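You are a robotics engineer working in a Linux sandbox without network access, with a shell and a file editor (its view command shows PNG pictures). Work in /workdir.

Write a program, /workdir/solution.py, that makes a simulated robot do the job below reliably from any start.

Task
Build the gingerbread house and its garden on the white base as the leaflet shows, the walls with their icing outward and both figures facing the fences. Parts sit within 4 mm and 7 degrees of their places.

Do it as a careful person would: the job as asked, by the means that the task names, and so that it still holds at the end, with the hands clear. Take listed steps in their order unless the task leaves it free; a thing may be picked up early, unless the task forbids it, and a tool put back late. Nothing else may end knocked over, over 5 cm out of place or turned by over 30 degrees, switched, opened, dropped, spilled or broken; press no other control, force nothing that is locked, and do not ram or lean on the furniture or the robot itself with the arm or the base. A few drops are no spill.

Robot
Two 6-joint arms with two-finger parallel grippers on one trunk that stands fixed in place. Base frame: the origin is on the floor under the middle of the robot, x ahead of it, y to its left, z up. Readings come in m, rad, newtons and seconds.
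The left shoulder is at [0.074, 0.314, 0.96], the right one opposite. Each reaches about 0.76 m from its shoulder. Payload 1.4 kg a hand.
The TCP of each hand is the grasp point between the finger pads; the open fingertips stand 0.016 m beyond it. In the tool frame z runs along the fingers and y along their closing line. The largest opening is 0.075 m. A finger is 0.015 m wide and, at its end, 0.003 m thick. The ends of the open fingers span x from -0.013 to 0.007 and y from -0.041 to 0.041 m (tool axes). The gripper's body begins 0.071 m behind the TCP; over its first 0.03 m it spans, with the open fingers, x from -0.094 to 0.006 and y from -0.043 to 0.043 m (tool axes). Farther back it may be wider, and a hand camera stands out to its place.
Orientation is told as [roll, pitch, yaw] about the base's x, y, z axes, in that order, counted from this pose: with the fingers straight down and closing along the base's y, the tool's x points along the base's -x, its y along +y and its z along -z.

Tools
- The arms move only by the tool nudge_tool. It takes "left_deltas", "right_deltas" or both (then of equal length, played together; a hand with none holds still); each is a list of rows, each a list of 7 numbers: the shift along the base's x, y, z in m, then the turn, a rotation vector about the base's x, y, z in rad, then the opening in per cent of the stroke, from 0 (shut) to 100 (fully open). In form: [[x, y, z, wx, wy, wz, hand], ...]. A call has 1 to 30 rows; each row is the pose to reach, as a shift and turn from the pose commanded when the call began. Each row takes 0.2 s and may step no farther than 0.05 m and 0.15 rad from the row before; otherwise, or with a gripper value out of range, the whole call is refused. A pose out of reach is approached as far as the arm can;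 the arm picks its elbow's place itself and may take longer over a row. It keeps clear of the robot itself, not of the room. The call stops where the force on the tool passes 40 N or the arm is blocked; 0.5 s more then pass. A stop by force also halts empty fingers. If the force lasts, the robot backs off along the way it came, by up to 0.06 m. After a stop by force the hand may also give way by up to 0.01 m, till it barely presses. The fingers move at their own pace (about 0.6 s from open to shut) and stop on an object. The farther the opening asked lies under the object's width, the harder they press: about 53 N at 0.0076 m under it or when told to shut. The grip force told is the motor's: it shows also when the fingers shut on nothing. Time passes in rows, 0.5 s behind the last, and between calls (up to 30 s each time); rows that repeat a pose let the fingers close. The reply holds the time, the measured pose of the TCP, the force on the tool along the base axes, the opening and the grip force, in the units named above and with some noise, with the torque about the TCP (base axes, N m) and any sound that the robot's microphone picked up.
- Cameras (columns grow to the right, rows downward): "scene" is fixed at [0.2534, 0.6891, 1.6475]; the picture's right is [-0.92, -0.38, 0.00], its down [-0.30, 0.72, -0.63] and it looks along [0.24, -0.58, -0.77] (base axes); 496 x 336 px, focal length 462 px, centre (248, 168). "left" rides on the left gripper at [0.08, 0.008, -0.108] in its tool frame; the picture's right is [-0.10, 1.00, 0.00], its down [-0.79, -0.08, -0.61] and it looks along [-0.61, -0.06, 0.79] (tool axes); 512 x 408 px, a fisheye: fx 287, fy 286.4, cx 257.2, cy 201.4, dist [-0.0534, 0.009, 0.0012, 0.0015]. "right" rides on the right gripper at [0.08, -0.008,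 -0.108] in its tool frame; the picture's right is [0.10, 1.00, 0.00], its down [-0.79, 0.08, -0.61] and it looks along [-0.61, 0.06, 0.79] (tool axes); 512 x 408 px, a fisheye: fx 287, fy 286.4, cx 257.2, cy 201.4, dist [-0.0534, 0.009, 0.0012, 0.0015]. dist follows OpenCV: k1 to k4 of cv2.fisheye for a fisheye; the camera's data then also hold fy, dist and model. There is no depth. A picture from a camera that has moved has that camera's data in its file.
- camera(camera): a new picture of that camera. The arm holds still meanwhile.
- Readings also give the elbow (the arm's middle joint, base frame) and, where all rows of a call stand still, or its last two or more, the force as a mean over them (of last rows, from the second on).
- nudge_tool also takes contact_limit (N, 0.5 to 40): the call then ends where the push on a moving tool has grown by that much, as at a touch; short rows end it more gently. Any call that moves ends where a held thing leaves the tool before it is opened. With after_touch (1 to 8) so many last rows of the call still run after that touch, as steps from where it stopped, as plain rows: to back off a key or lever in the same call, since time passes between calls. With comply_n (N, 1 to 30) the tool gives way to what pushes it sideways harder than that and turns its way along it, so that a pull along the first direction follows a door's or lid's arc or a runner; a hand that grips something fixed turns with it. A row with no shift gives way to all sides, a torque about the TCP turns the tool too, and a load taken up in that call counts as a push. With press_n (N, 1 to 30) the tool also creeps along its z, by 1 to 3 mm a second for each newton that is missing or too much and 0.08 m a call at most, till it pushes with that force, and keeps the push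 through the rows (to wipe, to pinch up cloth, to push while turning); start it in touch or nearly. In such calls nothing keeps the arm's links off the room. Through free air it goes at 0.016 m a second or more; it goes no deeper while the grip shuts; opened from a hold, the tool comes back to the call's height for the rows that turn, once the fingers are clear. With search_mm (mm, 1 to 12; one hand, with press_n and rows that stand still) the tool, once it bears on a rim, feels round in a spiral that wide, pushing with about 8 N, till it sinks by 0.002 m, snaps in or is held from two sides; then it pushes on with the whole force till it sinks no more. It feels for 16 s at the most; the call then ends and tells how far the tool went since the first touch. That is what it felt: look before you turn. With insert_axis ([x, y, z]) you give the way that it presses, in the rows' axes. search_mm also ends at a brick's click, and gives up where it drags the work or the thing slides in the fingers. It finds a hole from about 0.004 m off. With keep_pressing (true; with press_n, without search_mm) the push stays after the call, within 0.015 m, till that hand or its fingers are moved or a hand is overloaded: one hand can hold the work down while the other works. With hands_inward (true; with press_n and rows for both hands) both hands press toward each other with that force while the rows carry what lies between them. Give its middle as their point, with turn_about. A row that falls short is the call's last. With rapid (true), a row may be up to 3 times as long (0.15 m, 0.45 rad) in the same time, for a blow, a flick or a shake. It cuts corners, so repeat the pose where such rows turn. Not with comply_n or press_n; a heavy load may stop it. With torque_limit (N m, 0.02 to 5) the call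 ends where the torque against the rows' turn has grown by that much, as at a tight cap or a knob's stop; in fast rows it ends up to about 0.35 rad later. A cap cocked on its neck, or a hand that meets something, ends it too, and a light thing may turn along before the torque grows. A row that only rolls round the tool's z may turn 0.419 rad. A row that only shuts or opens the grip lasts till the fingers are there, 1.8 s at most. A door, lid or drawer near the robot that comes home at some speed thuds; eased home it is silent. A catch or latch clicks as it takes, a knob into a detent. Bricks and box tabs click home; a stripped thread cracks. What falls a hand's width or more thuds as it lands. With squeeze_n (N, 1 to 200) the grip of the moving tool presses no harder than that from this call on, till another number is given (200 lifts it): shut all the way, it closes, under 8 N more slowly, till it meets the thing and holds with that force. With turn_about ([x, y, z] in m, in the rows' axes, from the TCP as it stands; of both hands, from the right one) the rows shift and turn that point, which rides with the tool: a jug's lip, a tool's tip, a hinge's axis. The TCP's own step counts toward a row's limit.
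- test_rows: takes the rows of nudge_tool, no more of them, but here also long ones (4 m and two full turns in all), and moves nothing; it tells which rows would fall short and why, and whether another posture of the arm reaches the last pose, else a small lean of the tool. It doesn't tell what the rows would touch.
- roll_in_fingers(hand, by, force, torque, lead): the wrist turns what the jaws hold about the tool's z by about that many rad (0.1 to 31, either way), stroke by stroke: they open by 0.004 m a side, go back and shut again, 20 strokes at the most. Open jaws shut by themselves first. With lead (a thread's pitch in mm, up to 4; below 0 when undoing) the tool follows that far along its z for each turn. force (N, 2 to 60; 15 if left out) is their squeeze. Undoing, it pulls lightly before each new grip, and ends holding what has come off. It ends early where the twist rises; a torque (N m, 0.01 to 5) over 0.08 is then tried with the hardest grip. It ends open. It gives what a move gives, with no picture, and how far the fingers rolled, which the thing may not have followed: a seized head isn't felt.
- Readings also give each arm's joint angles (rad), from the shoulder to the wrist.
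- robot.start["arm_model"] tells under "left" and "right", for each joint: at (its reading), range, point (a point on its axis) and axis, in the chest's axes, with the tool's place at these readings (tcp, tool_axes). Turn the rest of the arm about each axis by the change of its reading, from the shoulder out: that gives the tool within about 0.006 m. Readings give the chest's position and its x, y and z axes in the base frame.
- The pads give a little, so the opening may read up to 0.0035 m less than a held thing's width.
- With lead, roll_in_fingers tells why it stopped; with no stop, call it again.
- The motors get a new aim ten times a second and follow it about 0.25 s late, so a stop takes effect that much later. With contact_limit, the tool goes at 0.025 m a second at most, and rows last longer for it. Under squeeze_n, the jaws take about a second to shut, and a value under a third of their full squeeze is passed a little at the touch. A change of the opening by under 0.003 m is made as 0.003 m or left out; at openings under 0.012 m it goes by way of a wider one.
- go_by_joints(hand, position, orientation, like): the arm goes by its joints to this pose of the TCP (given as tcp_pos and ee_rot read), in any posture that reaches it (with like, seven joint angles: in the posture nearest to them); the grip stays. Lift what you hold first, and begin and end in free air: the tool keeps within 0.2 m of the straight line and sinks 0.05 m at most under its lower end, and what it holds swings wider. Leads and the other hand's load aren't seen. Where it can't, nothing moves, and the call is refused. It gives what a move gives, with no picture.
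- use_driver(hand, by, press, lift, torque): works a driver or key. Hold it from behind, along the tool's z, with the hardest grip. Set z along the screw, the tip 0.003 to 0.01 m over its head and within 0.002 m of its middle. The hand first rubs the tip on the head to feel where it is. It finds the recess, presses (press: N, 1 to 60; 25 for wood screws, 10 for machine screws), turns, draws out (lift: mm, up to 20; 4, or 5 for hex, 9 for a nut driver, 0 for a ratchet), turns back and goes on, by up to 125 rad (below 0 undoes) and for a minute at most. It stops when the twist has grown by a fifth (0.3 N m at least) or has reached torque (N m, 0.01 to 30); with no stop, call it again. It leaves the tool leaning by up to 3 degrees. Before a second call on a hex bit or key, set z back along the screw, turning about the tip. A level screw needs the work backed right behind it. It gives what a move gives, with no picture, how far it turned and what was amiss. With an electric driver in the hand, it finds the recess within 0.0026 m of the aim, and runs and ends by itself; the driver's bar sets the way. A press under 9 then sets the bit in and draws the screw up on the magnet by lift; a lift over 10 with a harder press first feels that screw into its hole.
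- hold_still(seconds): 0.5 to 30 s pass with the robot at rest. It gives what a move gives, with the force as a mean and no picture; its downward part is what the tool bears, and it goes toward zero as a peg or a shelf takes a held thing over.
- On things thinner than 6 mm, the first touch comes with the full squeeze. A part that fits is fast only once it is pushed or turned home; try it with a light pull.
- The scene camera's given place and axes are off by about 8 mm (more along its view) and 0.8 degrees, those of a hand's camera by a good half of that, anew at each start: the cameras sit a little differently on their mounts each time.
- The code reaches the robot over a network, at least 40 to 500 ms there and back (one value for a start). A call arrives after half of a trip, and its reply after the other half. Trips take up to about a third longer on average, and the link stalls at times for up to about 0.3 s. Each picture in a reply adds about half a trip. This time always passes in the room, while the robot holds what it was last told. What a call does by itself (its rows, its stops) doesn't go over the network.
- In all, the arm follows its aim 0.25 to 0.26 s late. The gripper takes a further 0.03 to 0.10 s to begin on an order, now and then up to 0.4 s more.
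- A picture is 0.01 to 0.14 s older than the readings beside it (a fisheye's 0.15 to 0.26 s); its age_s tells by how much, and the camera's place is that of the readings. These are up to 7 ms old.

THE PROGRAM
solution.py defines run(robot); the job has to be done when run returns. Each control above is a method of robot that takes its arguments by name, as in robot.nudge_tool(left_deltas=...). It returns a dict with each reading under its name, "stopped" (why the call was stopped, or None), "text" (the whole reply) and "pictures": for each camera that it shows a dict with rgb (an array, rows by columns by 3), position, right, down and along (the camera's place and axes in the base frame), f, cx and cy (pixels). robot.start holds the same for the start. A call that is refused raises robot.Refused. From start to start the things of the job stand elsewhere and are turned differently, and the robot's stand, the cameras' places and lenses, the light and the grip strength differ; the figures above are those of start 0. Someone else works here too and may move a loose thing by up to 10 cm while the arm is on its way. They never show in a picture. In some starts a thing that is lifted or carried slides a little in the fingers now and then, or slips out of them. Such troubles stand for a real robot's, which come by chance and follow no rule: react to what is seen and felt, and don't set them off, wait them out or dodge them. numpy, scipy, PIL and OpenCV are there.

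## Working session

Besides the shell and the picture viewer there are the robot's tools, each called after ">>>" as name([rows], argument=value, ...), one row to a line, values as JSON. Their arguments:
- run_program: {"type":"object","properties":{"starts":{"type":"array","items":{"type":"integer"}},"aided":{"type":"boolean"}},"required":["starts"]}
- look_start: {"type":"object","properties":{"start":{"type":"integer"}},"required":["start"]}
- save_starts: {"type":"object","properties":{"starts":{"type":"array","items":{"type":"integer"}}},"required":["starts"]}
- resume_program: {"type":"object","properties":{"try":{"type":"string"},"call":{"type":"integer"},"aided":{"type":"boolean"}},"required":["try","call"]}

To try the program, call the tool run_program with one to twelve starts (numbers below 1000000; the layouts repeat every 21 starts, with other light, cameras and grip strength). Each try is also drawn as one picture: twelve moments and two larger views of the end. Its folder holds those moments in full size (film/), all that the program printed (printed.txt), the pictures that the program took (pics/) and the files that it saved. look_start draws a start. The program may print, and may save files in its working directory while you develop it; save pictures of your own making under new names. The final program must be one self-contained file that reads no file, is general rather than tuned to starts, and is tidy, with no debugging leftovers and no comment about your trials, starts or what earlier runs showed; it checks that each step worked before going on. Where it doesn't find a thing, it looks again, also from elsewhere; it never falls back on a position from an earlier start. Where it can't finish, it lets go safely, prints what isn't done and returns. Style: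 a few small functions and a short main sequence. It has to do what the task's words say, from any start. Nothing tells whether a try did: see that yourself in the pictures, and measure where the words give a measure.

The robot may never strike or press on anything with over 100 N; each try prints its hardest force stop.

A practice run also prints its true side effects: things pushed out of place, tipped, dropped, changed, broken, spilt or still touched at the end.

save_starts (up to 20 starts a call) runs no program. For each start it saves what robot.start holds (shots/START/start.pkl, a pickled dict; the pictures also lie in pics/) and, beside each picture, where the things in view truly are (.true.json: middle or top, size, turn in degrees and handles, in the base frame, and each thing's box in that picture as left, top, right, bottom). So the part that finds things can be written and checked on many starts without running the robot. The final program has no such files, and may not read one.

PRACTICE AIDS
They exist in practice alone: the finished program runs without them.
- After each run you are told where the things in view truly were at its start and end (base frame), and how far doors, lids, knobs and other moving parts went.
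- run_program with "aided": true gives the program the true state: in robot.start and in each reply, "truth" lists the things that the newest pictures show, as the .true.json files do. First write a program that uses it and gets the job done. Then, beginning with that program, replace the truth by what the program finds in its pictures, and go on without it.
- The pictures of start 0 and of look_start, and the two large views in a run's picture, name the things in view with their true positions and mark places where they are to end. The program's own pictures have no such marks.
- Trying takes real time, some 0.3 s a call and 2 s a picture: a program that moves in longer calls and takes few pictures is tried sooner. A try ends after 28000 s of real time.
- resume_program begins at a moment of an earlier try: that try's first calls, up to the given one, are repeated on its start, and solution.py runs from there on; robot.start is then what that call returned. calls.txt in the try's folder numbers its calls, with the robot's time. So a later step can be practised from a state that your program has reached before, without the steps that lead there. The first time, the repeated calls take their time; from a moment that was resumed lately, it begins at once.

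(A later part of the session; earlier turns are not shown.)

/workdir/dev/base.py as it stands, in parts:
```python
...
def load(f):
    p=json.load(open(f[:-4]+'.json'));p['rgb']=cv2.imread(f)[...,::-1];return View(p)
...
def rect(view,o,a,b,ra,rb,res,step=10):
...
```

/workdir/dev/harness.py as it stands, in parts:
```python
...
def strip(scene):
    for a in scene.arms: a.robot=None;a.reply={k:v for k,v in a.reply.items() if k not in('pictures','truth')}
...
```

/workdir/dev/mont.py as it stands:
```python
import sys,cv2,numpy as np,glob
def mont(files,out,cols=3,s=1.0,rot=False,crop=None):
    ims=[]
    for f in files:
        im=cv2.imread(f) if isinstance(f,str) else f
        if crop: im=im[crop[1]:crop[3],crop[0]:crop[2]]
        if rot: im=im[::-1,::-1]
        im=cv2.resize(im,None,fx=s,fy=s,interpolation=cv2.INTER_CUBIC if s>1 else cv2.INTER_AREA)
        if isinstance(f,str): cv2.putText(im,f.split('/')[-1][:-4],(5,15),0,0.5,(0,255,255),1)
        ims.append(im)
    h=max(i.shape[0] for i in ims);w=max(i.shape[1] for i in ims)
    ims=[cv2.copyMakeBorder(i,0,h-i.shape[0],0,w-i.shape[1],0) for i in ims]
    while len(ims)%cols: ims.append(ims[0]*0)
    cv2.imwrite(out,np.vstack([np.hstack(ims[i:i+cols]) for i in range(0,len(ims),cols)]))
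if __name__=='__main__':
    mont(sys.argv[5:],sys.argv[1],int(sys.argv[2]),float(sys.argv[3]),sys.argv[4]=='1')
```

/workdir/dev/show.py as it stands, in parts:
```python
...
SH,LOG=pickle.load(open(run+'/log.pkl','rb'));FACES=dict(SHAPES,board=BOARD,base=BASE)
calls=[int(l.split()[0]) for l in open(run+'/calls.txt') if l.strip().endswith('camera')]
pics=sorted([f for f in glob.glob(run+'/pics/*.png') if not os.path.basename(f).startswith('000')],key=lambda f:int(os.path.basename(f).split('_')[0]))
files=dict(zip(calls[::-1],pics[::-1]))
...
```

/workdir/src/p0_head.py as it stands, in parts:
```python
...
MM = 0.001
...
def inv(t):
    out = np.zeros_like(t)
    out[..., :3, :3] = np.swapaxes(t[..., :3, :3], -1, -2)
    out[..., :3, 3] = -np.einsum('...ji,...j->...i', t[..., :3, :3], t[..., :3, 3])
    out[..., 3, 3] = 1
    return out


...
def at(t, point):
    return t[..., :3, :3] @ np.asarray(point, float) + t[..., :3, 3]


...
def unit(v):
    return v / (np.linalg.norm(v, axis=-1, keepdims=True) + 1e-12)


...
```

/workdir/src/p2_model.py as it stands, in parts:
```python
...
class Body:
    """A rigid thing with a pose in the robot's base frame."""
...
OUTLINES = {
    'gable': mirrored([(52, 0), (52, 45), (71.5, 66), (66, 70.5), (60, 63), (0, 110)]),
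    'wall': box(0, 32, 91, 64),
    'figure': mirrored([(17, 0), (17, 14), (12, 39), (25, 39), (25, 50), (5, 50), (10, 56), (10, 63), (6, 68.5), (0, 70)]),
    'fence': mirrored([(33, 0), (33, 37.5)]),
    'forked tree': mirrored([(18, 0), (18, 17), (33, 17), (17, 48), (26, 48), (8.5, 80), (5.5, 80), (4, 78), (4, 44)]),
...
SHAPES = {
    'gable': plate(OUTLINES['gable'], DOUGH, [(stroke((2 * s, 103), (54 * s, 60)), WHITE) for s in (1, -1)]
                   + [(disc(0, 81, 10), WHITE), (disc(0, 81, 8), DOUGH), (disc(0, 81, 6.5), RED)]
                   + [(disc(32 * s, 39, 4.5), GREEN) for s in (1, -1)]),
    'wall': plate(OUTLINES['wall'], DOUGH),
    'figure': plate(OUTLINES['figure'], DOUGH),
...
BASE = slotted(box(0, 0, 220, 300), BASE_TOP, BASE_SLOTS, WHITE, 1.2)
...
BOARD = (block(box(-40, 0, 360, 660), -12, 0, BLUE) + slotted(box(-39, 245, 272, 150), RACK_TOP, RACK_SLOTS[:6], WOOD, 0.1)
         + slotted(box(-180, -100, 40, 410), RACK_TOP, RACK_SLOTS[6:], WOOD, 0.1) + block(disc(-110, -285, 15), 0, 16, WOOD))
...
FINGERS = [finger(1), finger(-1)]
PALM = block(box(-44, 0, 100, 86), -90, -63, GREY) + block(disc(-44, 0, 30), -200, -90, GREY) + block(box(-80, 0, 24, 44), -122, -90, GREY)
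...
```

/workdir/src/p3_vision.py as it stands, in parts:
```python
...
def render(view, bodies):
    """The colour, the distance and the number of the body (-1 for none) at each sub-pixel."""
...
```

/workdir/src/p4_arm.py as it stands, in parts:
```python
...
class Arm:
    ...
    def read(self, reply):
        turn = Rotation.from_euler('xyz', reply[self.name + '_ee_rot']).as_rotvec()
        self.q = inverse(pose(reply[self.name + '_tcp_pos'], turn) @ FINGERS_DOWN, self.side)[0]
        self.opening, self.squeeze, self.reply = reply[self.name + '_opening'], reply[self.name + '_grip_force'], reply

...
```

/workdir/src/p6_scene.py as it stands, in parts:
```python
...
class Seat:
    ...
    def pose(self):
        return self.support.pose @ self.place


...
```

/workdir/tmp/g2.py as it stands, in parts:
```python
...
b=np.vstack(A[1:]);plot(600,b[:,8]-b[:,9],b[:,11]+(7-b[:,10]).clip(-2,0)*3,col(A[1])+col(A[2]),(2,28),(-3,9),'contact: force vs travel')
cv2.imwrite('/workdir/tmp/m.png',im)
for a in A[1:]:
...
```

```bash
cd /workdir; cat > tmp/g4.py <<'E'
import pickle,numpy as np,glob,sys
exec(open('/workdir/dev/base.py').read())
R=[]
for d in sorted(glob.glob('/workdir/runs/02[1-8]*')):
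    try: SH,LOG=pickle.load(open(d+'/log.pkl','rb'))
    except Exception as e: continue
    for (n0,k0,r0),(n,k,r) in zip(LOG,LOG[1:]):
        for a in('left','right'):
            rows=k.get(a+'_deltas')
            if rows and 'squeeze_n' not in k and rows[-1][6]*.75<9 and r0[a+'_opening']>0.0085 and len(set(x[6] for x in rows))==1:
                R.append((d[-11:],n,a[0],len(rows),r0[a+'_opening']*1e3,rows[-1][6]*.75,r[a+'_opening']*1e3,r[a+'_grip_force'],r['clock']-r0['clock']))
R.sort(key=lambda x:(round(x[5],1),(x[4]+1e-6)%1))
import itertools
for k,g in itertools.groupby(R,key=lambda x:round(x[5],1)):
    print('asked',k,' '.join('%.1f>%.1f/%.0f(%.1f)%s'%(x[4],x[6],x[7],x[8],'' if x[3]==1 else 'r%d'%x[3]) for x in g))
E
python3 tmp/g4.py | cut -c1-2200
```

```text
asked 1.0 27.5>0.0/42(1.3)
asked 1.2 28.0>0.0/41(1.4)
asked 1.3 28.0>0.0/40(1.4)
asked 1.4 29.6>0.0/39(1.3)
asked 1.5 9.9>2.1/0(1.2)
asked 1.6 10.7>1.3/0(1.0)
asked 1.8 20.0>1.8/0(1.0)
asked 1.9 26.0>1.8/0(1.0) 28.9>1.8/0(1.0)
asked 2.1 26.0>2.0/0(1.7) 13.8>1.3/0(1.0) 15.8>1.5/0(1.4)
asked 2.2 17.5>3.0/0(1.4) 9.9>2.1/0(1.0)
asked 2.3 29.0>2.0/0(1.4)
asked 2.4 15.1>2.1/0(1.0)
asked 2.5 11.0>2.2/0(1.3) 17.3>2.2/0(1.4)
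asked 2.8 15.5>3.2/0(1.5)
asked 2.9 11.2>2.6/0(1.0)
asked 3.0 22.6>2.9/0(1.0)
asked 3.2 23.4>2.6/0(1.0)
asked 3.6 22.7>3.5/0(1.3)
asked 3.7 16.6>3.1/0(1.0) 21.6>3.4/0(1.0)
asked 3.8 10.4>2.9/0(1.0)
asked 4.0 19.5>4.9/0(1.0)
asked 4.1 10.0>4.3/0(1.7)
asked 4.2 17.9>3.9/0(1.0)
asked 4.5 10.0>6.2/13(1.4) 10.0>6.2/13(1.4) 10.0>4.9/6(1.2) 10.0>6.5/13(1.3) 9.0>4.2/4(1.9) 10.0>4.8/3(0.9) 10.0>4.8/4(0.8) 10.0>3.8/0(1.3) 10.1>6.5/11(0.8) 10.1>5.5/6(1.0) 9.2>4.9/4(1.5) 9.2>6.2/14(1.0) 9.2>5.0/0(1.4) 9.2>4.8/2(1.1) 10.3>5.7/6(1.4) 10.3>4.3/46(2.0) 10.4>4.4/3(1.5) 10.4>4.8/0(5.6) 12.4>4.8/5(1.0) 10.4>4.8/0(0.8) 10.4>4.8/0(3.0) 10.4>4.6/0(1.3) 9.6>4.9/4(1.6) 9.6>4.7/1(1.5) 9.6>5.5/5(1.0) 9.6>5.2/0(1.6) 9.6>4.8/0(1.3) 9.6>5.2/0(1.2) 9.7>6.2/14(1.8) 9.7>6.2/13(1.4) 9.7>5.1/0(1.8) 9.9>4.9/6(1.0) 9.9>6.5/14(0.8) 9.9>6.5/13(1.0) 9.9>6.5/13(1.0) 9.9>5.5/8(1.0)
asked 4.6 20.8>5.5/0(1.4)
asked 4.7 14.0>4.2/0(1.0) 16.0>4.0/0(1.4)
asked 4.8 9.0>5.4/0(0.9)r2 9.0>4.8/0(1.5)r2 25.2>5.1/2(1.5)r4 25.2>6.6/10(1.0) 25.2>6.3/10(1.5)r4 25.2>6.3/10(1.5)r4 25.2>6.3/9(1.5)r4 25.2>6.3/9(1.4)r4 25.2>6.3/9(1.5)r4 25.2>6.3/9(1.5)r4 25.2>6.3/9(1.5)r4 25.2>6.3/9(1.4)r4 12.3>3.6/51(1.6)r3 12.3>6.3/10(1.3)r3 12.3>3.9/36(1.2)r3 25.3>6.5/8(1.0)r2 25.3>6.6/9(1.0) 12.4>6.5/9(1.3)r3 12.4>4.1/51(1.6)r3 24.5>6.5/8(0.9)r2 24.5>4.6/38(0.9)r2 25.5>6.5/8(1.4)r4 24.5>4.1/35(1.2)r4 12.6>4.1/51(1.2)r3 24.6>4.6/36(1.3) 24.6>6.5/8(1.0)r2 24.6>4.6/40(1.0)r2 24.6>3.5/33(1.2)r4 24.6>3.9/51(1.8) 12.7>4.3/37(1.1)r3 8.7>5.4/0(1.0)r2 24.7>4.9/40(1.0) 24.7>4.4/35(0.9)r2 8.8>3.6/32(1.4)r2 20.8>5.5/0(1.0) 20.8>5.5/0(1.4) 24.8>4.4/35(1.3) 24.9>5.4/0(1.4)r4 24.9>5.1/0(1.3)r2 12.9>6.3/12(1.3)r3
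asked 5.0 9.1>4.9/4(1.2) 12.5>5.2/2(1.0) 9.6>5.5/2(5.6) 9.6>5.5/3(1.0) 8.8>4.9/1(1.3) 8.8>5.7/0(1.3) 8.8>5.7/0(1.4) 8.8>5.7/0(1.0) 9.9>4.7/48(1.1)
asked 5.1 11.0>4.3/0(1.4) 15.2>4.5/0(1.4)
asked 5.2 21.0>6.0/0(1.4) 20.3>4.5/0(1.3) 27.5>4.7/0(1.3) 9.9>6.0/0(1.2)
asked 5.5 26.0>6.0/0(1.4) 10.1>5.2/1(1.2) 9.1>5.7/0(1.3) 10.1>5.7/0(1.3) 9.1>5.7/0(1.3) 9.1>6.2/0(1.4) 9.1>4.7/37(1.4) 10.1>6.5/0(1.2) 26.3>6.5/0(1.3) 9.4>6.0/0(1.3) 9.4>5.5/3(1.0) 9.4>5.5/3(1.3) 9.4>4.7/37(1.1) 9.4>6.2/0(1.2) 27.5>4.7/0(1.4) 8.6>5.5/0(1.0) 8.8>5.7/0(1.0) 8.8>5.7/1(1.3) 8.8>6.5/8(1.2) 8.8>5.2/39(1.0) 8.8>5.5/2(1.3) 8.8>5.5/2(1.0) 9.9>4.4/35(1.5) 9.9>6.5/6(1.0)
asked 5.6 21.5>5.0/0(1.4)
asked 5.7 9.6>4.9/0(1.3) 9.9>5.7/0(1.0)
asked 5.8 28.0>6.0/0(1.4) 25.7>5.2/0(1.0)
asked 6.1 10.1>6.8/5(1.2) 10.1>6.5/0(1.2) 9.1>6.0/0(1.0) 13.3>4.4/34(1.2) 9.4>6.2/0(1.3) 10.4>6.8/0(1.2) 9.4>6.8/0(1.2) 9.4>7.0/0(1.0) 9.6>5.2/1(1.0) 9.6>5.5/0(1.0) 9.6>6.2/0(1.3) 8.8>5.7/0(1.0) 9.9>5.7/0(1.3)
asked 6.3 18.1>6.2/0(1.3) 18.1>6.5/0(1.4) 18.1>7.0/4(1.3) 18.2>6.2/0(1.0) 18.2>6.5/0(1.2) 18.2>6.5/0(0.8) 17.4>6.8/0(1.8) 18.4>6.7/0(1.4) 18.4>6.7/0(6.0) 18.4>6.7/0(6.0) 18.4>4.4/36(1.2) 18.4>6.8/0(1.0) 26.5>6.7/0(1.3) 18.5>7.0/0(1.7) 18.5>6.8/0(1.1) 17.5>6.7/0(2.1) 17.6>6.8/0(1.7) 17.6>7.4/0(0.8) 17.6>5.6/1(1.0) 17.6>7.2/0(1.0) 17.7>7.3/0(1.0) 17.7>6.0/1(1.0) 17.7>5.7/1(1.0) 17.7>5.7/1(1.0) 17.7>5.7/1(1.0) 17.7>5.7/2(0.8) 17.7>5.7/1(1.0) 17.7>5.7/1(1.0) 17.8>6.7/5(1.4) 17.8>5.7/17(1.3) 17.8>5.9/3(1.4) 17.8>6.2/3(1.4) 17.8>6.7/5(1.3) 17.8>7.3/0(1.4) 17.8>7.3/0(1.4) 17.8>6.8/4(1.0) 17.8>5.6/1(1.0) 9.9>5.7/0(1.0)
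asked 6.4 14.3>6.5/0(1.0) 20.5>6.7/0(1.4) 9.6>6.5/0(1.3)
asked 6.5 16.3>6.5/0(1.4) 20.4>6.8/0(1.2) 9.6>7.0/0(1.3) 19.6>7.4/0(0.8) 19.6>7.4/0(0.8) 19.8>5.6/0(1.2)
asked 6.6 15.0>6.1/0(1.1) 16.0>5.7/0(1.3) 20.0>7.0/5(1.0) 20.0>7.0/6(1.0) 20.0>7.0/6(1.0) 20.0>7.0/6(1.0) 20.0>7.0/5(1.0) 20.0>7.0/6(1.0) 20.0>7.0/5(1.0) 20.0>6.8/5(1.0) 18.0>6.2/0(1.0) 18.0>6.0/0(0.8) 20.0>6.8/3(1.0) 25.0>6.0/1(1.0) 20.0>6.0/0(1.0) 20.0>6.8/4(1.0) 20.0>6.8/3(1.0) 20.0>6.8/4(1.0) 25.0>6.0/0(1.0) 20.0>6.8/4(1.0) 25.0>6.7/3(1.1) 25.0>6.7/4(1.3) 25.0>6.4/0(1.2) 25.0>7.7/0(1.1) 25.0>6.7/5(1.2) 16.0>5.8/0(1.2) 25.0>7.7/0(1.1) 25.0>5.8/1(1.4) 16.0>6.1/0(1.1) 25.0>6.1/0(1.1) 16.0>6.1/1(1.1) 25.0>6.1/0(1.2) 20.0>6.7/3(1.3) 16.0>6.7/3(1.3) 21.0>6.0/1(1.4) 16.0>6.0/1(1.4) 25.0>6.0/0(1.4) 21.0>6.7/5(1.4) 16.0>6.0/0(1.2) 25.0>6.0/1(1.4) 18.0>5.7/1(1.3) 18.0>6.3/0(1.5) 25.0>6.0/0(1.4) 20.0>7.0/5(1.4) 9.1>7.0/4(1.3) 18.1>6.7/4(1.4) 18.1>5.9/0(1.4) 18.1>6.7/4(1.3) 18.1>6.2/0(1.4) 18.1>5.9/0(1.4) 25.1>6.7/2(1.0) 25.1>6.7/4(1.0) 16.1>6.0/0(1.0) 21.1>6.1/0(1.2) 21.1>6.1/1(1.2) 18.2>6.8/3(1.0) 18.2>7.0/2(1.0) 18.2>7.0/2(1.0) 18.2>6.5/0(1.1) 18.2>6.2/0(1.0) 18.2>6.2/0(1.0) 18.2>6.8/2(1.0) 18.2>6.4/0(0.9) 18.2>6.8/3(1.0) 25.2>6.8/4(1.0) 25.2>7.0/2(0.9) 25.2>6.2/0(1.0) 18.2>6.5/0(1.0) 24.2>6.5/0(1.0) 20.2>6.7/0(1.2) 20.2>6.7/0(1.6) 18.2>6.7/0(1.1) 20.2>6.7/2(1.1) 20.3>7.0/2(1.1) 20.3>7.0/1(5.6) 15.3>7.0/0(1.0) 24.3>6.7/0(1.2) 16.3>7.0/0(5.8) 16.3>7.0/3(1.1) 20.3>6.7/3(1.3) 21.3>6.8/0(1.0) 25.3>6.4/0(1.2) 25.3>6.4/0(1.1) 25.3>6.4/0(1.1) 25.3>6.4/0(1.2) 25.3>6.4/0(1.2) 25.3>7.0/1(1.4) 25.3>6.5/0(1.4) 21.3>6.5/0(1.3) 25.3>7.0/3(1.4) 9.4>7.0/4(1.3) 9.4>7.0/5(1.0) 9.4>7.0/0(1.4) 17.4>6.5/0(1.7) 18.4>7.0/2(1.5) 18.4>7.0/2(5.9) 18.4>7.0/2(1.3) 18.4>7.0/2(1.3) 18.4>7.0/0(1.9) 18.4>6.7/0(1.4) 18.4>7.0/1(6.0) 18.4>7.3/0(2.1) 18.4>7.0/2(5.5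) 18.4>7.0/1(5.6) 25.4>7.0/1(1.0) 25.4>7.0/1(5.6) 25.4>7.0/2(1.0) 25.4>7.0/1(5.6) 21.4>6.7/0(1.2) 15.4>6.7/0(1.2) 15.5>7.0/0(1.3) 18.5>7.0/1(5.6) 18.5>7.0/1(5.6) 18.5>7.0/1(5.6) 18.5>7.3/0(1.7) 18.5>7.0/0(1.0) 18.5>6.8/0(1.0) 17.5>7.0/0(1.4) 24.5>7.1/1(5.5) 25.5>6.9/0(5.7) 25.5>6.9/0(5.7) 25.5>6.9/0(5.7) 20.5>4.7/33(1.6) 25.5>7.0/0(1.0) 25.5>7.0/1(0.8) 25.5>6.8/0(1.0) 18.5>6.8/0(1.0) 20.5>6.7/0(1.9) 20.5>6.7/0(1.2) 20.5>7.0/0(5.8) 19.5>7.0/0(1.9) 20.5>7.0/0(1.1) 20.5>6.7/0(1.1) 20.5>7.0/1(6.0) 17.5>7.0/0(2.1) 19.5>7.3/0(1.4) 20.5>7.0/0(1.3) 2
asked 6.9 10.5>6.7/0(1.6) 10.9>8.1/0(1.0)
asked 7.0 12.0>6.0/0(0.8)
asked 7.1 44.7>7.3/0(1.0)
asked 7.3 10.5>7.0/0(1.8) 23.8>7.5/0(1.4)
asked 7.5 10.7>6.5/0(1.7)
asked 7.6 12.0>8.0/0(1.4) 21.0>7.7/0(1.4)
asked 7.7 10.9>7.0/0(1.3)
asked 7.8 20.0>8.3/0(1.4)
asked 7.9 22.5>7.3/0(1.5) 42.6>7.3/0(1.1)
asked 8.0 10.0>7.7/0(1.5) 14.3>8.6/0(1.0) 11.5>8.3/0(1.3)
asked 8.2 11.2>8.6/0(1.2) 25.3>8.7/0(1.0) 24.4>8.8/0(1.0) 24.5>9.0/0(1.0) 24.5>9.0/0(0.9) 25.5>8.8/0(1.0) 24.6>7.3/0(1.0) 24.6>7.5/0(1.1) 10.7>8.6/0(1.2) 14.8>7.8/0(1.0) 24.9>8.1/0(1.1) 24.9>7.8/0(0.9)
asked 8.4 14.0>7.7/0(1.6) 9.9>9.9/0(1.0)
asked 8.5 12.0>8.3/0(1.3) 18.0>8.0/0(1.3)
asked 8.6 13.0>7.8/0(1.0) 12.5>8.6/0(1.0)
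asked 8.7 25.2>8.6/0(1.0)
asked 8.9 13.0>9.9/0(1.0) 15.1>9.9/0(1.2) 19.5>8.8/0(0.8) 10.7>9.6/0(1.2)
```

```bash
cd /workdir; for s in 11 14 3; do echo == $s; tail -9 runs/028_start$s/out.txt | cut -c1-200; done; python3 - <<'E'
import pickle
exec(open('/workdir/dev/base.py').read())
for s in (11,14,3):
    SH,LOG=pickle.load(open('/workdir/runs/028_start%d/log.pkl'%s,'rb'))
    for n,k,r in LOG[-3:]:
        a='left' if 'left_deltas' in k else 'right'
        print(s,n,a,len(k[a+'_deltas']),r['clock'],r[a+'_opening'],r[a+'_grip_force'],r['stopped'])
    print(LOG[-1][2]['text'][:900])
E
```

```text
== 11
[231]   look [757 843] [433 546]  
[231]   hold 0.68 5.7 N [0.3 1.3 0.5] [ 0.7  0.1 -0.3] | est-true [ 0.4 -0.3  0.4] yaw 0.5 tilt 0/1
[232]   hover [ 1.9  0.7 23.5] [-0.3 -0.4 -0. ] 
[234]   look [730 821] [445 539]  
[234]   hold 0.58 5.4 N [0.7 1.4 0.7] [ 0.6  0.1 -0.5] | est-true [ 1.5 -0.1  0.3] yaw 0.1 tilt 0/1
[234]   seen [ 0.9  1.2 23.3] [-0.2 -0.2 -0.3] 
[235] STOPPED stopped in row 8 (left hand): the held thing left the tool; the commanded pose is now the measured one
[235] TROUBLE the left arm was stopped: stopped in row 8 (left hand): the held thing left the tool; the commanded pose is now the measured one
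[235] END real 1004 cpu 59
== 14
[291]   hold 0.52 4.3 N [ 0.2 -3.7 -0.1] [-1.7 -0.1 -0.1] | est-true [ 7.6  1.4 -1.1] yaw 1.1 tilt 0/2
[291]   seen [-0.7  1.  20.1] [-0.4 -0.  -0.1] 
[292]   down [-0.4 -0.4 10.9] [-0.8 -0.3 -0.1] 
[294]   look [458 538] [609 843]  
[294]   hold 0.48 4.3 N [ 0.1 -4.1 -0.1] [-2.1  0.  -0.1] | est-true [ 8.   0.5 -2. ] yaw 1.1 tilt 1/2
[294]   seen [-0.2 -0.3 11.2] [-1.3 -0.4 -0.1] 
[295] STOPPED stopped in row 1 (left hand): the held thing left the tool; the commanded pose is now the measured one
[295] TROUBLE the left arm was stopped: stopped in row 1 (left hand): the held thing left the tool; the commanded pose is now the measured one
[295] END real 1117 cpu 60
== 3
[248]   rest 0.37 [-0.3  0.2  0. ] [-0.  -0.4 -0.1] | est-true [-1.2  3.7  0. ] yaw 0.4 tilt 0/0
[250]   cage [-0.5  1.1  2.7] [-0.2 -0.  -0.2] 
[251]   cage [-0.7  0.5  0.2] [ 0.1 -0.1  0.1] 
[253]   pinch 19.5 > 7.3 mm 0.1 N  
[255]   pinch 25.3 > 7.0 mm 3.1 N  
[257]   pinch 20.0 > 7.0 mm 4.6 N  
[258] STOPPED stopped in row 5 (left hand): the held thing left the tool; the commanded pose is now the measured one
[258] TROUBLE the left arm was stopped: stopped in row 5 (left hand): the held thing left the tool; the commanded pose is now the measured one
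[258] END real 1164 cpu 71
11 229 right 27 521.6 0.0268 0.1 None
11 232 left 11 525.8 0.007 5.4 None
11 235 left 9 529.4 0.0068 3.5 stopped in row 8 (left hand): the held thing left the tool; the commanded pose is now the measured one
clock: 529.4
left_tcp_pos: [0.4594, 0.1173, 0.8246]
left_ee_rot: [-0.037, -0.117, -1.54]
left_wrist_force: [0.5, 0.7, 0.8]
left_torque: [0.02, -0.03, 0.04]
left_opening: 0.0068
left_grip_force: 3.5
left_joint angles: [0.471, 0.817, 0.0, 1.285, 1.018, 1.45, -1.07]
left_elbow: [0.249, 0.2039, 1.141]
right_tcp_pos: [0.3258, 0.0246, 0.9328]
right_ee_rot: [0.678, -0.351, -0.318]
right_wrist_force: [-0.7, 0.5, -0.7]
right_torque: [0.0, 0.0, 0.02]
right_opening: 0.0268
right_grip_force: 0.0
right_joint angles: [0.778, 0.079, 0.0, 2.138, 0.176, 1.524, 0.99]
right_elbow: [0.089, -0.2719, 1.2231]
left joints allow a turn about the tool's z of: [0.873, -3.142]
chest position: [0.0001, -0.0001, 0.9599]
chest axes: [[1.0, 0.0, 0.0], [0.0, 1.0, 0.0], [0.0, 0.0, 1.0]]
stopped in row 8 (left hand): the held thing left the tool; the commanded pose is now the measured one
14 289 left 12 627.0 0.0067 4.3 None
14 292 left 9 631.4 0.0067 4.3 None
14 295 left 19 634.4 0.0067 4.3 stopped in row 1 (left hand): the held thing left the tool; the commanded pose is now the measured one
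clock: 634.4
left_tcp_pos: [0.4167, 0.0469, 0.8105]
left_ee_rot: [0.035, -0.025, -1.566]
left_wrist_force: [0.2, -0.8, 1.0]
left_torque: [-0.04, 0.09, -0.08]
left_opening: 0.0067
left_grip_force: 4.3
left_joint angles: [0.695, 0.84, 0.0, 1.314, 0.946, 1.574, -0.869]
left_elbow: [0.226, 0.1609, 1.1359]
right_tcp_pos: [0.2792, -0.0131, 0.9388]
right_ee_rot: [0.859, -0.031, -0.728]
right_wrist_force: [-0.2, 0.3, 0.1]
right_torque: [-0.03, 0.02, -0.01]
right_opening: 0.0118
right_grip_force: 0.0
right_joint angles: [0.785, -0.244, 0.0, 2.546, -0.019, 1.548, 1.51]
right_elbow: [0.0291, -0.3309, 1.2161]
left joints allow a turn about the tool's z of: [1.047, -2.967]
chest position: [-0.0002, 0.0, 0.9601]
chest axes: [[1.0, 0.0, 0.0], [0.0, 1.0, 0.0], [0.0, 0.0, 1.0]]
stopped in row 1 (left hand): the held thing left the tool; the commanded pose is now the measured one
3 256 left 1 656.0 0.02 0.1 None
3 257 left 1 657.4 0.007 4.6 None
3 258 left 7 659.6 0.0067 4.2 stopped in row 5 (left hand): the held thing left the tool; the commanded pose is now the measured one
clock: 659.6
left_tcp_pos: [0.4142, 0.2411, 0.8366]
left_ee_rot: [0.019, 0.448, 1.59]
left_wrist_force: [0.0, 0.7, 0.1]
left_torque: [0.03, -0.03, 0.01]
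left_opening: 0.0067
left_grip_force: 4.2
left_joint angles: [-0.147, 0.552, 0.0, 1.868, 0.806, 1.129, 1.419]
left_elbow: [0.2159, 0.323, 1.1849]
right_tcp_pos: [0.2409, -0.4991, 0.9907]
right_ee_rot: [-0.001, -0.003, 0.003]
right_wrist_force: [0.4, -1.2, 0.1]
right_torque: [-0.01, 0.01, -0.02]
right_opening: 0.006
right_grip_force: 0.1
right_joint angles: [-0.724, 0.101, 0.0, 1.676, 1.36, 1.569, -0.73]
right_elbow: [0.0952, -0.331, 1.223]
left joints allow a turn about the tool's z of: [3.665, -0.524]
chest position: [0.0, 0.0001, 0.9598]
chest axes: [[1.0, 0.0, 0.0], [0.0, 1.0, 0.0], [0.0, 0.0, 1.0]]
stopped in row 5 (left hand): the held thing left the tool; the commanded pose is now the measured one
```

```bash
cd /workdir; grep -n "placed\|rest\|CHECKPOINT\|^\[[0-9]*\] [a-z]" runs/028_start11/out.txt | cut -c1-170
```

```text
10:[26] CHECKPOINT calibrated real 109 cpu 10 clock 84
11:[26] gable [ 0.  0. 80.] l c3.6 tilt 29 camup lean 0/0 open 27/27 to [84.  0.]
13:[29]   rest 0.38 [0.3 0.  0. ] [0.  1.  0.1] | est-true [0.2 0.7 0. ] yaw 0.6 tilt 1/0
33:[56]   placed 0.56 [ 0.8  0.2 -3.5] [0.5 0.3 0.3] | est-true [ 1.8  1.4 -3.5] yaw 1.0 tilt 1/0
34:[56] CHECKPOINT put real 224 cpu 17 clock 146
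35:[56] gable [ 0.  0. 80.] l c3.0 tilt 20 camdn lean 0/0 open 27/27 to [-14.   0.]
37:[60]   rest 0.42 [ 1.3  0.5 -0.2] [-0.1  0.2 -0.5] | est-true [ 0.4  1.8 -0.2] yaw 0.0 tilt 0/0
51:[82] wall [ 0.  0. 52.] l c3.1 tilt 29 camdn lean 0/0 open 27/27 to [ 35. -44.]
53:[84]   rest 0.69 [ 0.3 -0.2 -0.1] [ 0.1 -1.   0.1] | est-true [-1.  -0.6 -0.1] yaw 0.6 tilt 1/0
85:[125]   placed 0.69 [ 1.1 -0.3 -0.8] [ 0.2 -1.3  0.1] | est-true [ 1.9  1.5 -0.8] yaw 0.8 tilt 1/0
86:[125] CHECKPOINT put real 527 cpu 30 clock 302
87:[125] wall [ 0.  0. 52.] l c3.0 tilt 20 camdn lean 0/0 open 27/27 to [35. 44.]
89:[128]   rest 0.38 [-0.1 -0.3 -0. ] [ 0.1 -0.2  0. ] | est-true [-0.9 -0.1 -0. ] yaw 0.5 tilt 0/0
115:[163]   placed 0.51 [-0.6 -0.6 -0.4] [-0.3  0.1  0.1] | est-true [ 2.   0.8 -0.4] yaw 0.7 tilt 0/0
116:[163] CHECKPOINT put real 716 cpu 39 clock 391
117:[163] forked tree [ 0. 12. 54.] r c3.0 tilt  9 camdn lean 0/0 open 27/27 to [  40. -114.]
119:[166]   rest 0.53 [0.2 0.5 0.1] [-0.   0.3  0.1] | est-true [ 3.4 -0.6  0.1] yaw 0.6 tilt 0/0
147:[195]   placed 0.64 [-0.1 -0.   0.7] [0.7 0.4 0.1] | est-true [3.6 0.9 0.7] yaw 1.7 tilt 1/0
148:[195] CHECKPOINT put real 864 cpu 51 clock 452
150:[195] figure [ 0.  0. 45.] l c3.1 tilt 24 camdn lean 0/0 open 27/27 to [ -45. -114.]
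152:[198]   rest 0.65 [-0.5 -0.1 -0. ] [ 0.  -0.5  0. ] | est-true [-1.1 -1.  -0. ] yaw 0.5 tilt 1/0
165:[219] figure [ 0.  0. 45.] l c3.0 tilt  4 camdn lean 0/0 open 27/27 to [  0. 112.]
167:[221]   rest 0.45 [-0.2 -1.1  0.1] [ 0.1 -0.5 -0. ] | est-true [-1.6 -2.   0.1] yaw 0.5 tilt 1/0
```

```bash
cd /workdir; python3 -c "
import json
t=json.load(open('shots/11/pics/000_scene.true.json')) if 0 else None
import glob;f=glob.glob('shots/11/**/*scene.true.json',recursive=True)[0]
t=json.load(open(f));t=t.get('things',t) if isinstance(t,dict) else t
for x in t: print({k:v for k,v in x.items() if k not in('box','centre')})
" | cut -c1-220
cat > dev/face.py <<'E'
# usage: face.py run n:name:index ... ; rectifies the part's icing face (or back with b) with the model's outline
exec(open('/workdir/dev/base.py').read())
run=glob.glob('/workdir/runs/'+sys.argv[1].replace('_','_start'))[0]
SH,LOG=pickle.load(open(run+'/log.pkl','rb'))
calls=[int(l.split()[0]) for l in open(run+'/calls.txt') if l.strip().endswith('camera')]
pics=sorted([f for f in glob.glob(run+'/pics/*.png') if not os.path.basename(f).startswith('000')],key=lambda f:int(os.path.basename(f).split('_')[0]))
files=dict(zip(calls[::-1],pics[::-1]));ims=[]
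for a in sys.argv[2:]:
    n,i=map(int,a.split(':'));v=load(files[n]);sh=[x for x in SH if x[0] in(n,n+1) and len(x[2])>5]
    if 1:
        c=[x for x in sh if abs(np.linalg.norm(x[1][:3,3]-v.pose[:3,3]))<0.06][-1];v.pose=c[1];name,P=c[2][2+i]
    s=np.sign((inv(P)@v.pose)[0,3]);v.rgb*=min(2,0.8/np.percentile(v.rgb,80))
    W=abs(OUTLINES[name][:,0]).max()+8;H=OUTLINES[name][:,1].max()+8;res=0.25
    im=rect(v,at(P,X*s*3.5*MM),P[:3,1],-P[:3,2],(-W,W),(-H,8),res)
    o=(np.c_[OUTLINES[name][:,0]+W,H-OUTLINES[name][:,1]]/res).astype(np.int32);cv2.polylines(im,[o],True,(0,255,0),1)
    cv2.putText(im,'%s %s'%(a,'icing' if s<0 else 'back'),(30,30),0,0.5,(0,255,255),1);ims.append(im)
H=max(i.shape[0] for i in ims);cv2.imwrite('/workdir/tmp/m.png',np.hstack([np.pad(i,((0,H-i.shape[0]),(0,4),(0,0))) for i in ims]))
E
sed -n 14,34p runs/028_start11/out.txt | cut -c1-150
```

```text
{'name': 'gingerbread gable', 'size': [0.143, 0.007, 0.11], 'yaw': -90.0, 'tilt': 0, 'foot_top_z': [0.752, 0.862]}
{'name': 'gingerbread wall', 'size': [0.091, 0.007, 0.064], 'yaw': -90.0, 'tilt': 0, 'foot_top_z': [0.752, 0.816]}
{'name': 'gingerbread roof panel', 'size': [0.076, 0.13, 0.024], 'yaw': 0.0, 'tilt': 0, 'foot_top_z': [0.752, 0.776]}
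{'name': 'gingerbread figure', 'size': [0.05, 0.007, 0.07], 'yaw': -90.0, 'tilt': 0, 'foot_top_z': [0.752, 0.822]}
{'name': 'wafer fence', 'size': [0.066, 0.007, 0.04], 'yaw': -90.0, 'tilt': 0, 'foot_top_z': [0.752, 0.792]}
{'name': 'gingerbread gable', 'size': [0.143, 0.007, 0.11], 'yaw': -90.0, 'tilt': 0, 'foot_top_z': [0.752, 0.862]}
{'name': 'gingerbread wall', 'size': [0.091, 0.007, 0.064], 'yaw': -90.0, 'tilt': 0, 'foot_top_z': [0.752, 0.816]}
{'name': 'gingerbread roof panel', 'size': [0.076, 0.13, 0.024], 'yaw': -71.0, 'tilt': 0, 'foot_top_z': [0.752, 0.776]}
{'name': 'gingerbread figure', 'size': [0.05, 0.007, 0.07], 'yaw': -90.0, 'tilt': 0, 'foot_top_z': [0.752, 0.822]}
{'name': 'wafer fence', 'size': [0.066, 0.007, 0.04], 'yaw': -90.0, 'tilt': 0, 'foot_top_z': [0.752, 0.792]}
{'name': 'chocolate chimney', 'size': [0.03, 0.026, 0.04], 'yaw': 81.0, 'tilt': 0, 'foot_top_z': [0.752, 0.792]}
{'name': 'forked tree half', 'size': [0.066, 0.007, 0.08], 'yaw': -90.0, 'tilt': 0, 'foot_top_z': [0.752, 0.832]}
{'name': 'pointed tree half', 'size': [0.066, 0.007, 0.094], 'yaw': -90.0, 'tilt': 0, 'foot_top_z': [0.752, 0.846]}
{'name': 'peppermint stick', 'size': [0.012, 0.012, 0.07], 'yaw': -90.0, 'tilt': 0, 'foot_top_z': [0.752, 0.822]}
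{'name': 'pastry board', 'size': [0.66, 0.36, 0.028], 'yaw': -90.0, 'tilt': 0, 'foot_top_z': [0.74, 0.768]}
{'name': 'grooved house base', 'size': [0.3, 0.22, 0.022], 'yaw': -90.0, 'tilt': 0, 'foot_top_z': [0.752, 0.774]}
[31]   cage [-0.2  0.7 -3. ] [-0.5 -0.2  0. ] 
[32]   cage [-0.9 -0.   2.5] [ 0.3  0.1 -0.2] 
[33]   cage [ 0.2  0.1 -2. ] [-0.3  0.  -0.1] 
[35]   pinch 20.0 > 6.8 mm 3.2 N  
[37]   pinch 24.7 > 7.5 mm 0.0 N  
[39]   pinch 20.5 > 4.7 mm 32.9 N  
[40]   lifted 4.7 mm 32.8 N  
[45]   look [960 960] [258 300]  
[45]   hold 0.49 32.5 N [-0.2  0.1 -0.9] [ 0.3  1.2 -0.8] | est-true [2.4 2.9 0.1] yaw 0.1 tilt 1/1
[46]   hover [ 0.2 -2.9 15.2] [-0.3 -0.2  0.1] 
[48]   look [929 931] [258 300]  
[48]   hold 0.43 32.7 N [ 0.1  2.2 -1.8] [ 2.1  1.1 -1.3] | est-true [ 2.4  2.8 -0.8] yaw 0.2 tilt 1/1
[48]   seen [ 0.6 -1.4 14.2] [ 1.5 -0.2 -0.4] 
[49]   down [-0.5  1.6  7.5] [ 2.   0.2 -0.5] 
[51]   look [934 934] [244 295]  
[51]   hold 0.42 32.6 N [ 0.9  3.3 -3. ] [ 3.   0.6 -1.4] | est-true [ 1.6  2.9 -0.3] yaw 0.1 tilt 3/1
[51]   seen [0.5 0.7 6.8] [ 2.6 -0.3 -0.5] 
[52]   home [1.4 3.  0. ] [ 2.8 -0.4 -0.8] 
[56]   look [894 894] [234 281]  
[56]   placed 0.56 [ 0.8  0.2 -3.5] [0.5 0.3 0.3] | est-true [ 1.8  1.4 -3.5] yaw 1.0 tilt 1/0
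[56] CHECKPOINT put real 224 cpu 17 clock 146
```

```bash
cd /workdir; python3 dev/face.py 028_11 45:1 56:1 2>&1 | tail -3; cp tmp/m.png tmp/m1.png; python3 dev/show.py 028_11 1.4 2 44 45 55 56
```

```text
(no output)
```

View /workdir/tmp/m1.png

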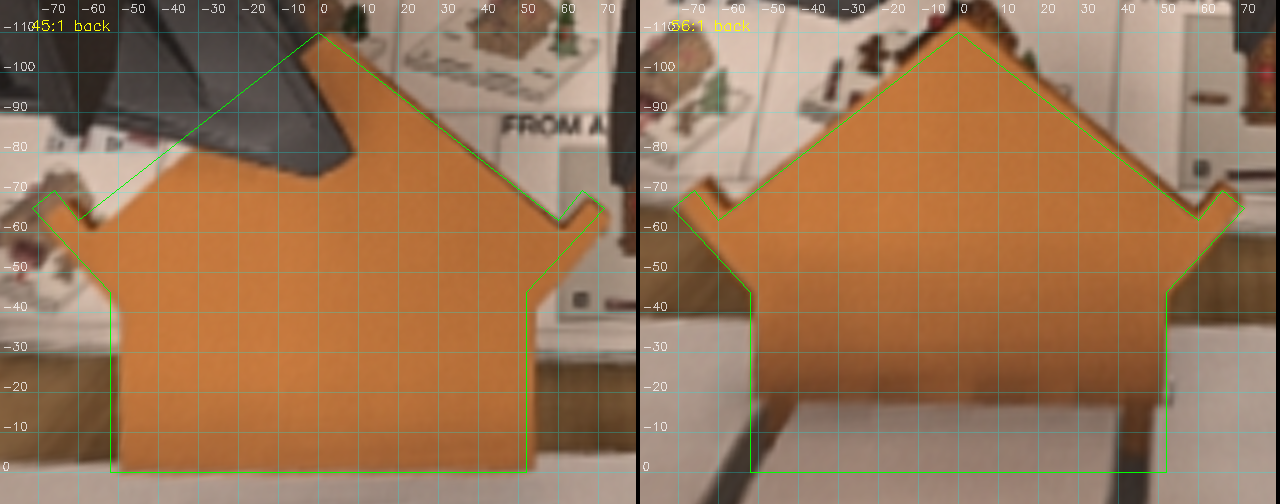

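View /workdir/tmp/m.png

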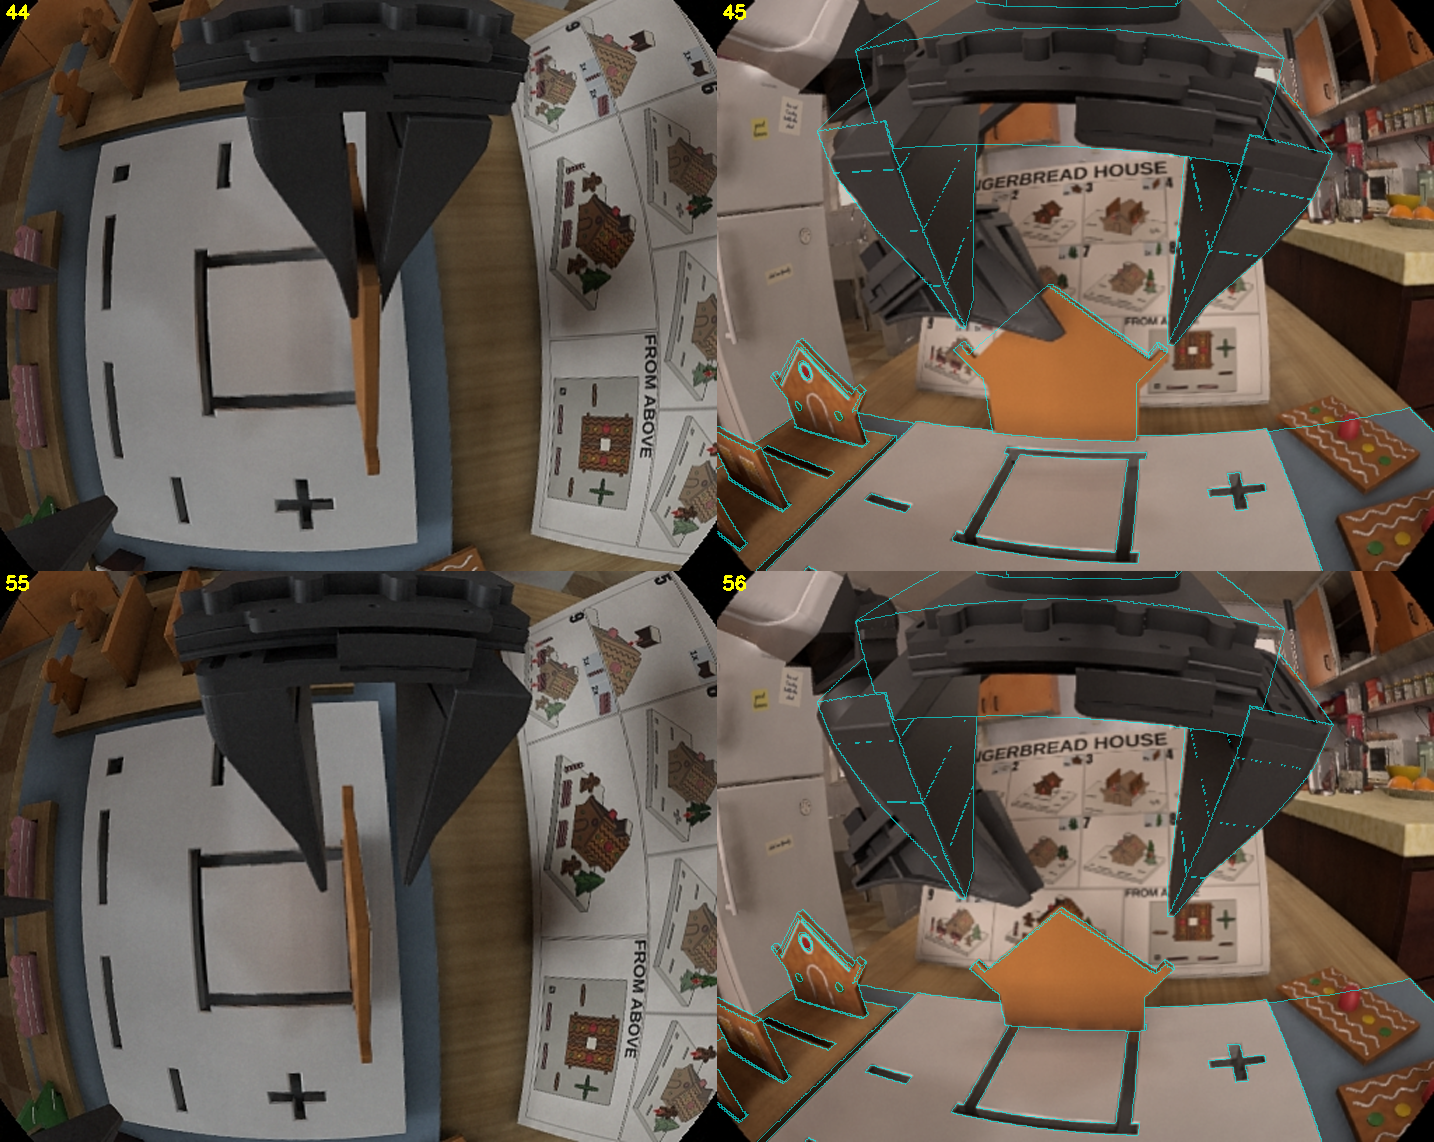

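```bash
cd /workdir; cat > dev/tex.py <<'E'
# best frontal views of racked parts from logged, placed pictures
exec(open('/workdir/dev/base.py').read())
FACES=dict(SHAPES,board=BOARD,base=BASE)
C=collections.defaultdict(list)
for run in sorted(glob.glob('/workdir/runs/02[3-9]*')):
    try: SH,LOG=pickle.load(open(run+'/log.pkl','rb'))
    except Exception: continue
    calls=[int(l.split()[0]) for l in open(run+'/calls.txt') if l.strip().endswith('camera')]
    pics=sorted([f for f in glob.glob(run+'/pics/*.png') if not os.path.basename(f).startswith('000')],key=lambda f:int(os.path.basename(f).split('_')[0]))
    files=dict(zip(calls[::-1],pics[::-1]))
    last={}
    for x in SH: last[(x[0],tuple((x[1][:3,3]*20).round()))]=x
    for x in last.values():
        if x[0]<20: continue
        for name,P in x[2]:
            if name in OUTLINES:
                c=at(P,(0,0,OUTLINES[name][:,1].max()/2000));e=x[1][:3,3]-c;d=np.linalg.norm(e);f=-unit(e)@P[:3,0]
                if -unit(e)@x[1][:3,2]>0.8: C[name,f>0].append((abs(f)/d**2,run,x,P,files))
best={}
rows=[]
for name in OUTLINES:
    L=sorted(C[name,True],key=lambda t:-t[0])[:25];out=[]
    for s,run,x,P,files in L:
        vs=[load(files[n]) for n in (x[0],x[0]-1) if n in files];v=min(vs,key=lambda v:np.linalg.norm(v.pose[:3,3]-x[1][:3,3]));v.pose=x[1]
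        B=[Body(k,FACES[k],p) for k,p in x[2] if k in FACES];i=[j for j,b in enumerate(B) if np.allclose(b.pose,P) and b.name==name][0]
        H=[Body('h',f,p) for f,p in zip(([PALM]+FINGERS)*2,x[3])]
        out.append(((render(v,B+H)[2]==i).sum(),v,P))
    out.sort(key=lambda t:-t[0]);best[name]=[(v,P) for _,v,P in out[:2]]
    for _,v,P in out[:2]:
        v.rgb*=min(2,0.8/np.percentile(v.rgb,80))
        W=abs(OUTLINES[name][:,0]).max()+5;H=OUTLINES[name][:,1].max()+5;res=0.25
        im=rect(v,at(P,-X*3.5*MM),P[:3,1],-P[:3,2],(-W,W),(-H,5),res)
        o=(np.c_[OUTLINES[name][:,0]+W,H-OUTLINES[name][:,1]]/res).astype(np.int32);cv2.polylines(im,[o],True,(0,255,0),1);rows.append(im)
def row(ims):
    H=max(i.shape[0] for i in ims);return np.hstack([np.pad(i,((0,H-i.shape[0]),(0,4),(0,0))) for i in ims])
R=[row(rows[:2]),row(rows[2:6]),row(rows[6:7]+rows[8:])];W=max(r.shape[1] for r in R)
cv2.imwrite('/workdir/tmp/m.png',np.vstack([np.pad(r,((0,4),(0,W-r.shape[1]),(0,0))) for r in R]))
E
time python3 dev/tex.py
```

```text
real	0m19.189s
user	0m18.583s
sys	0m1.237s
```

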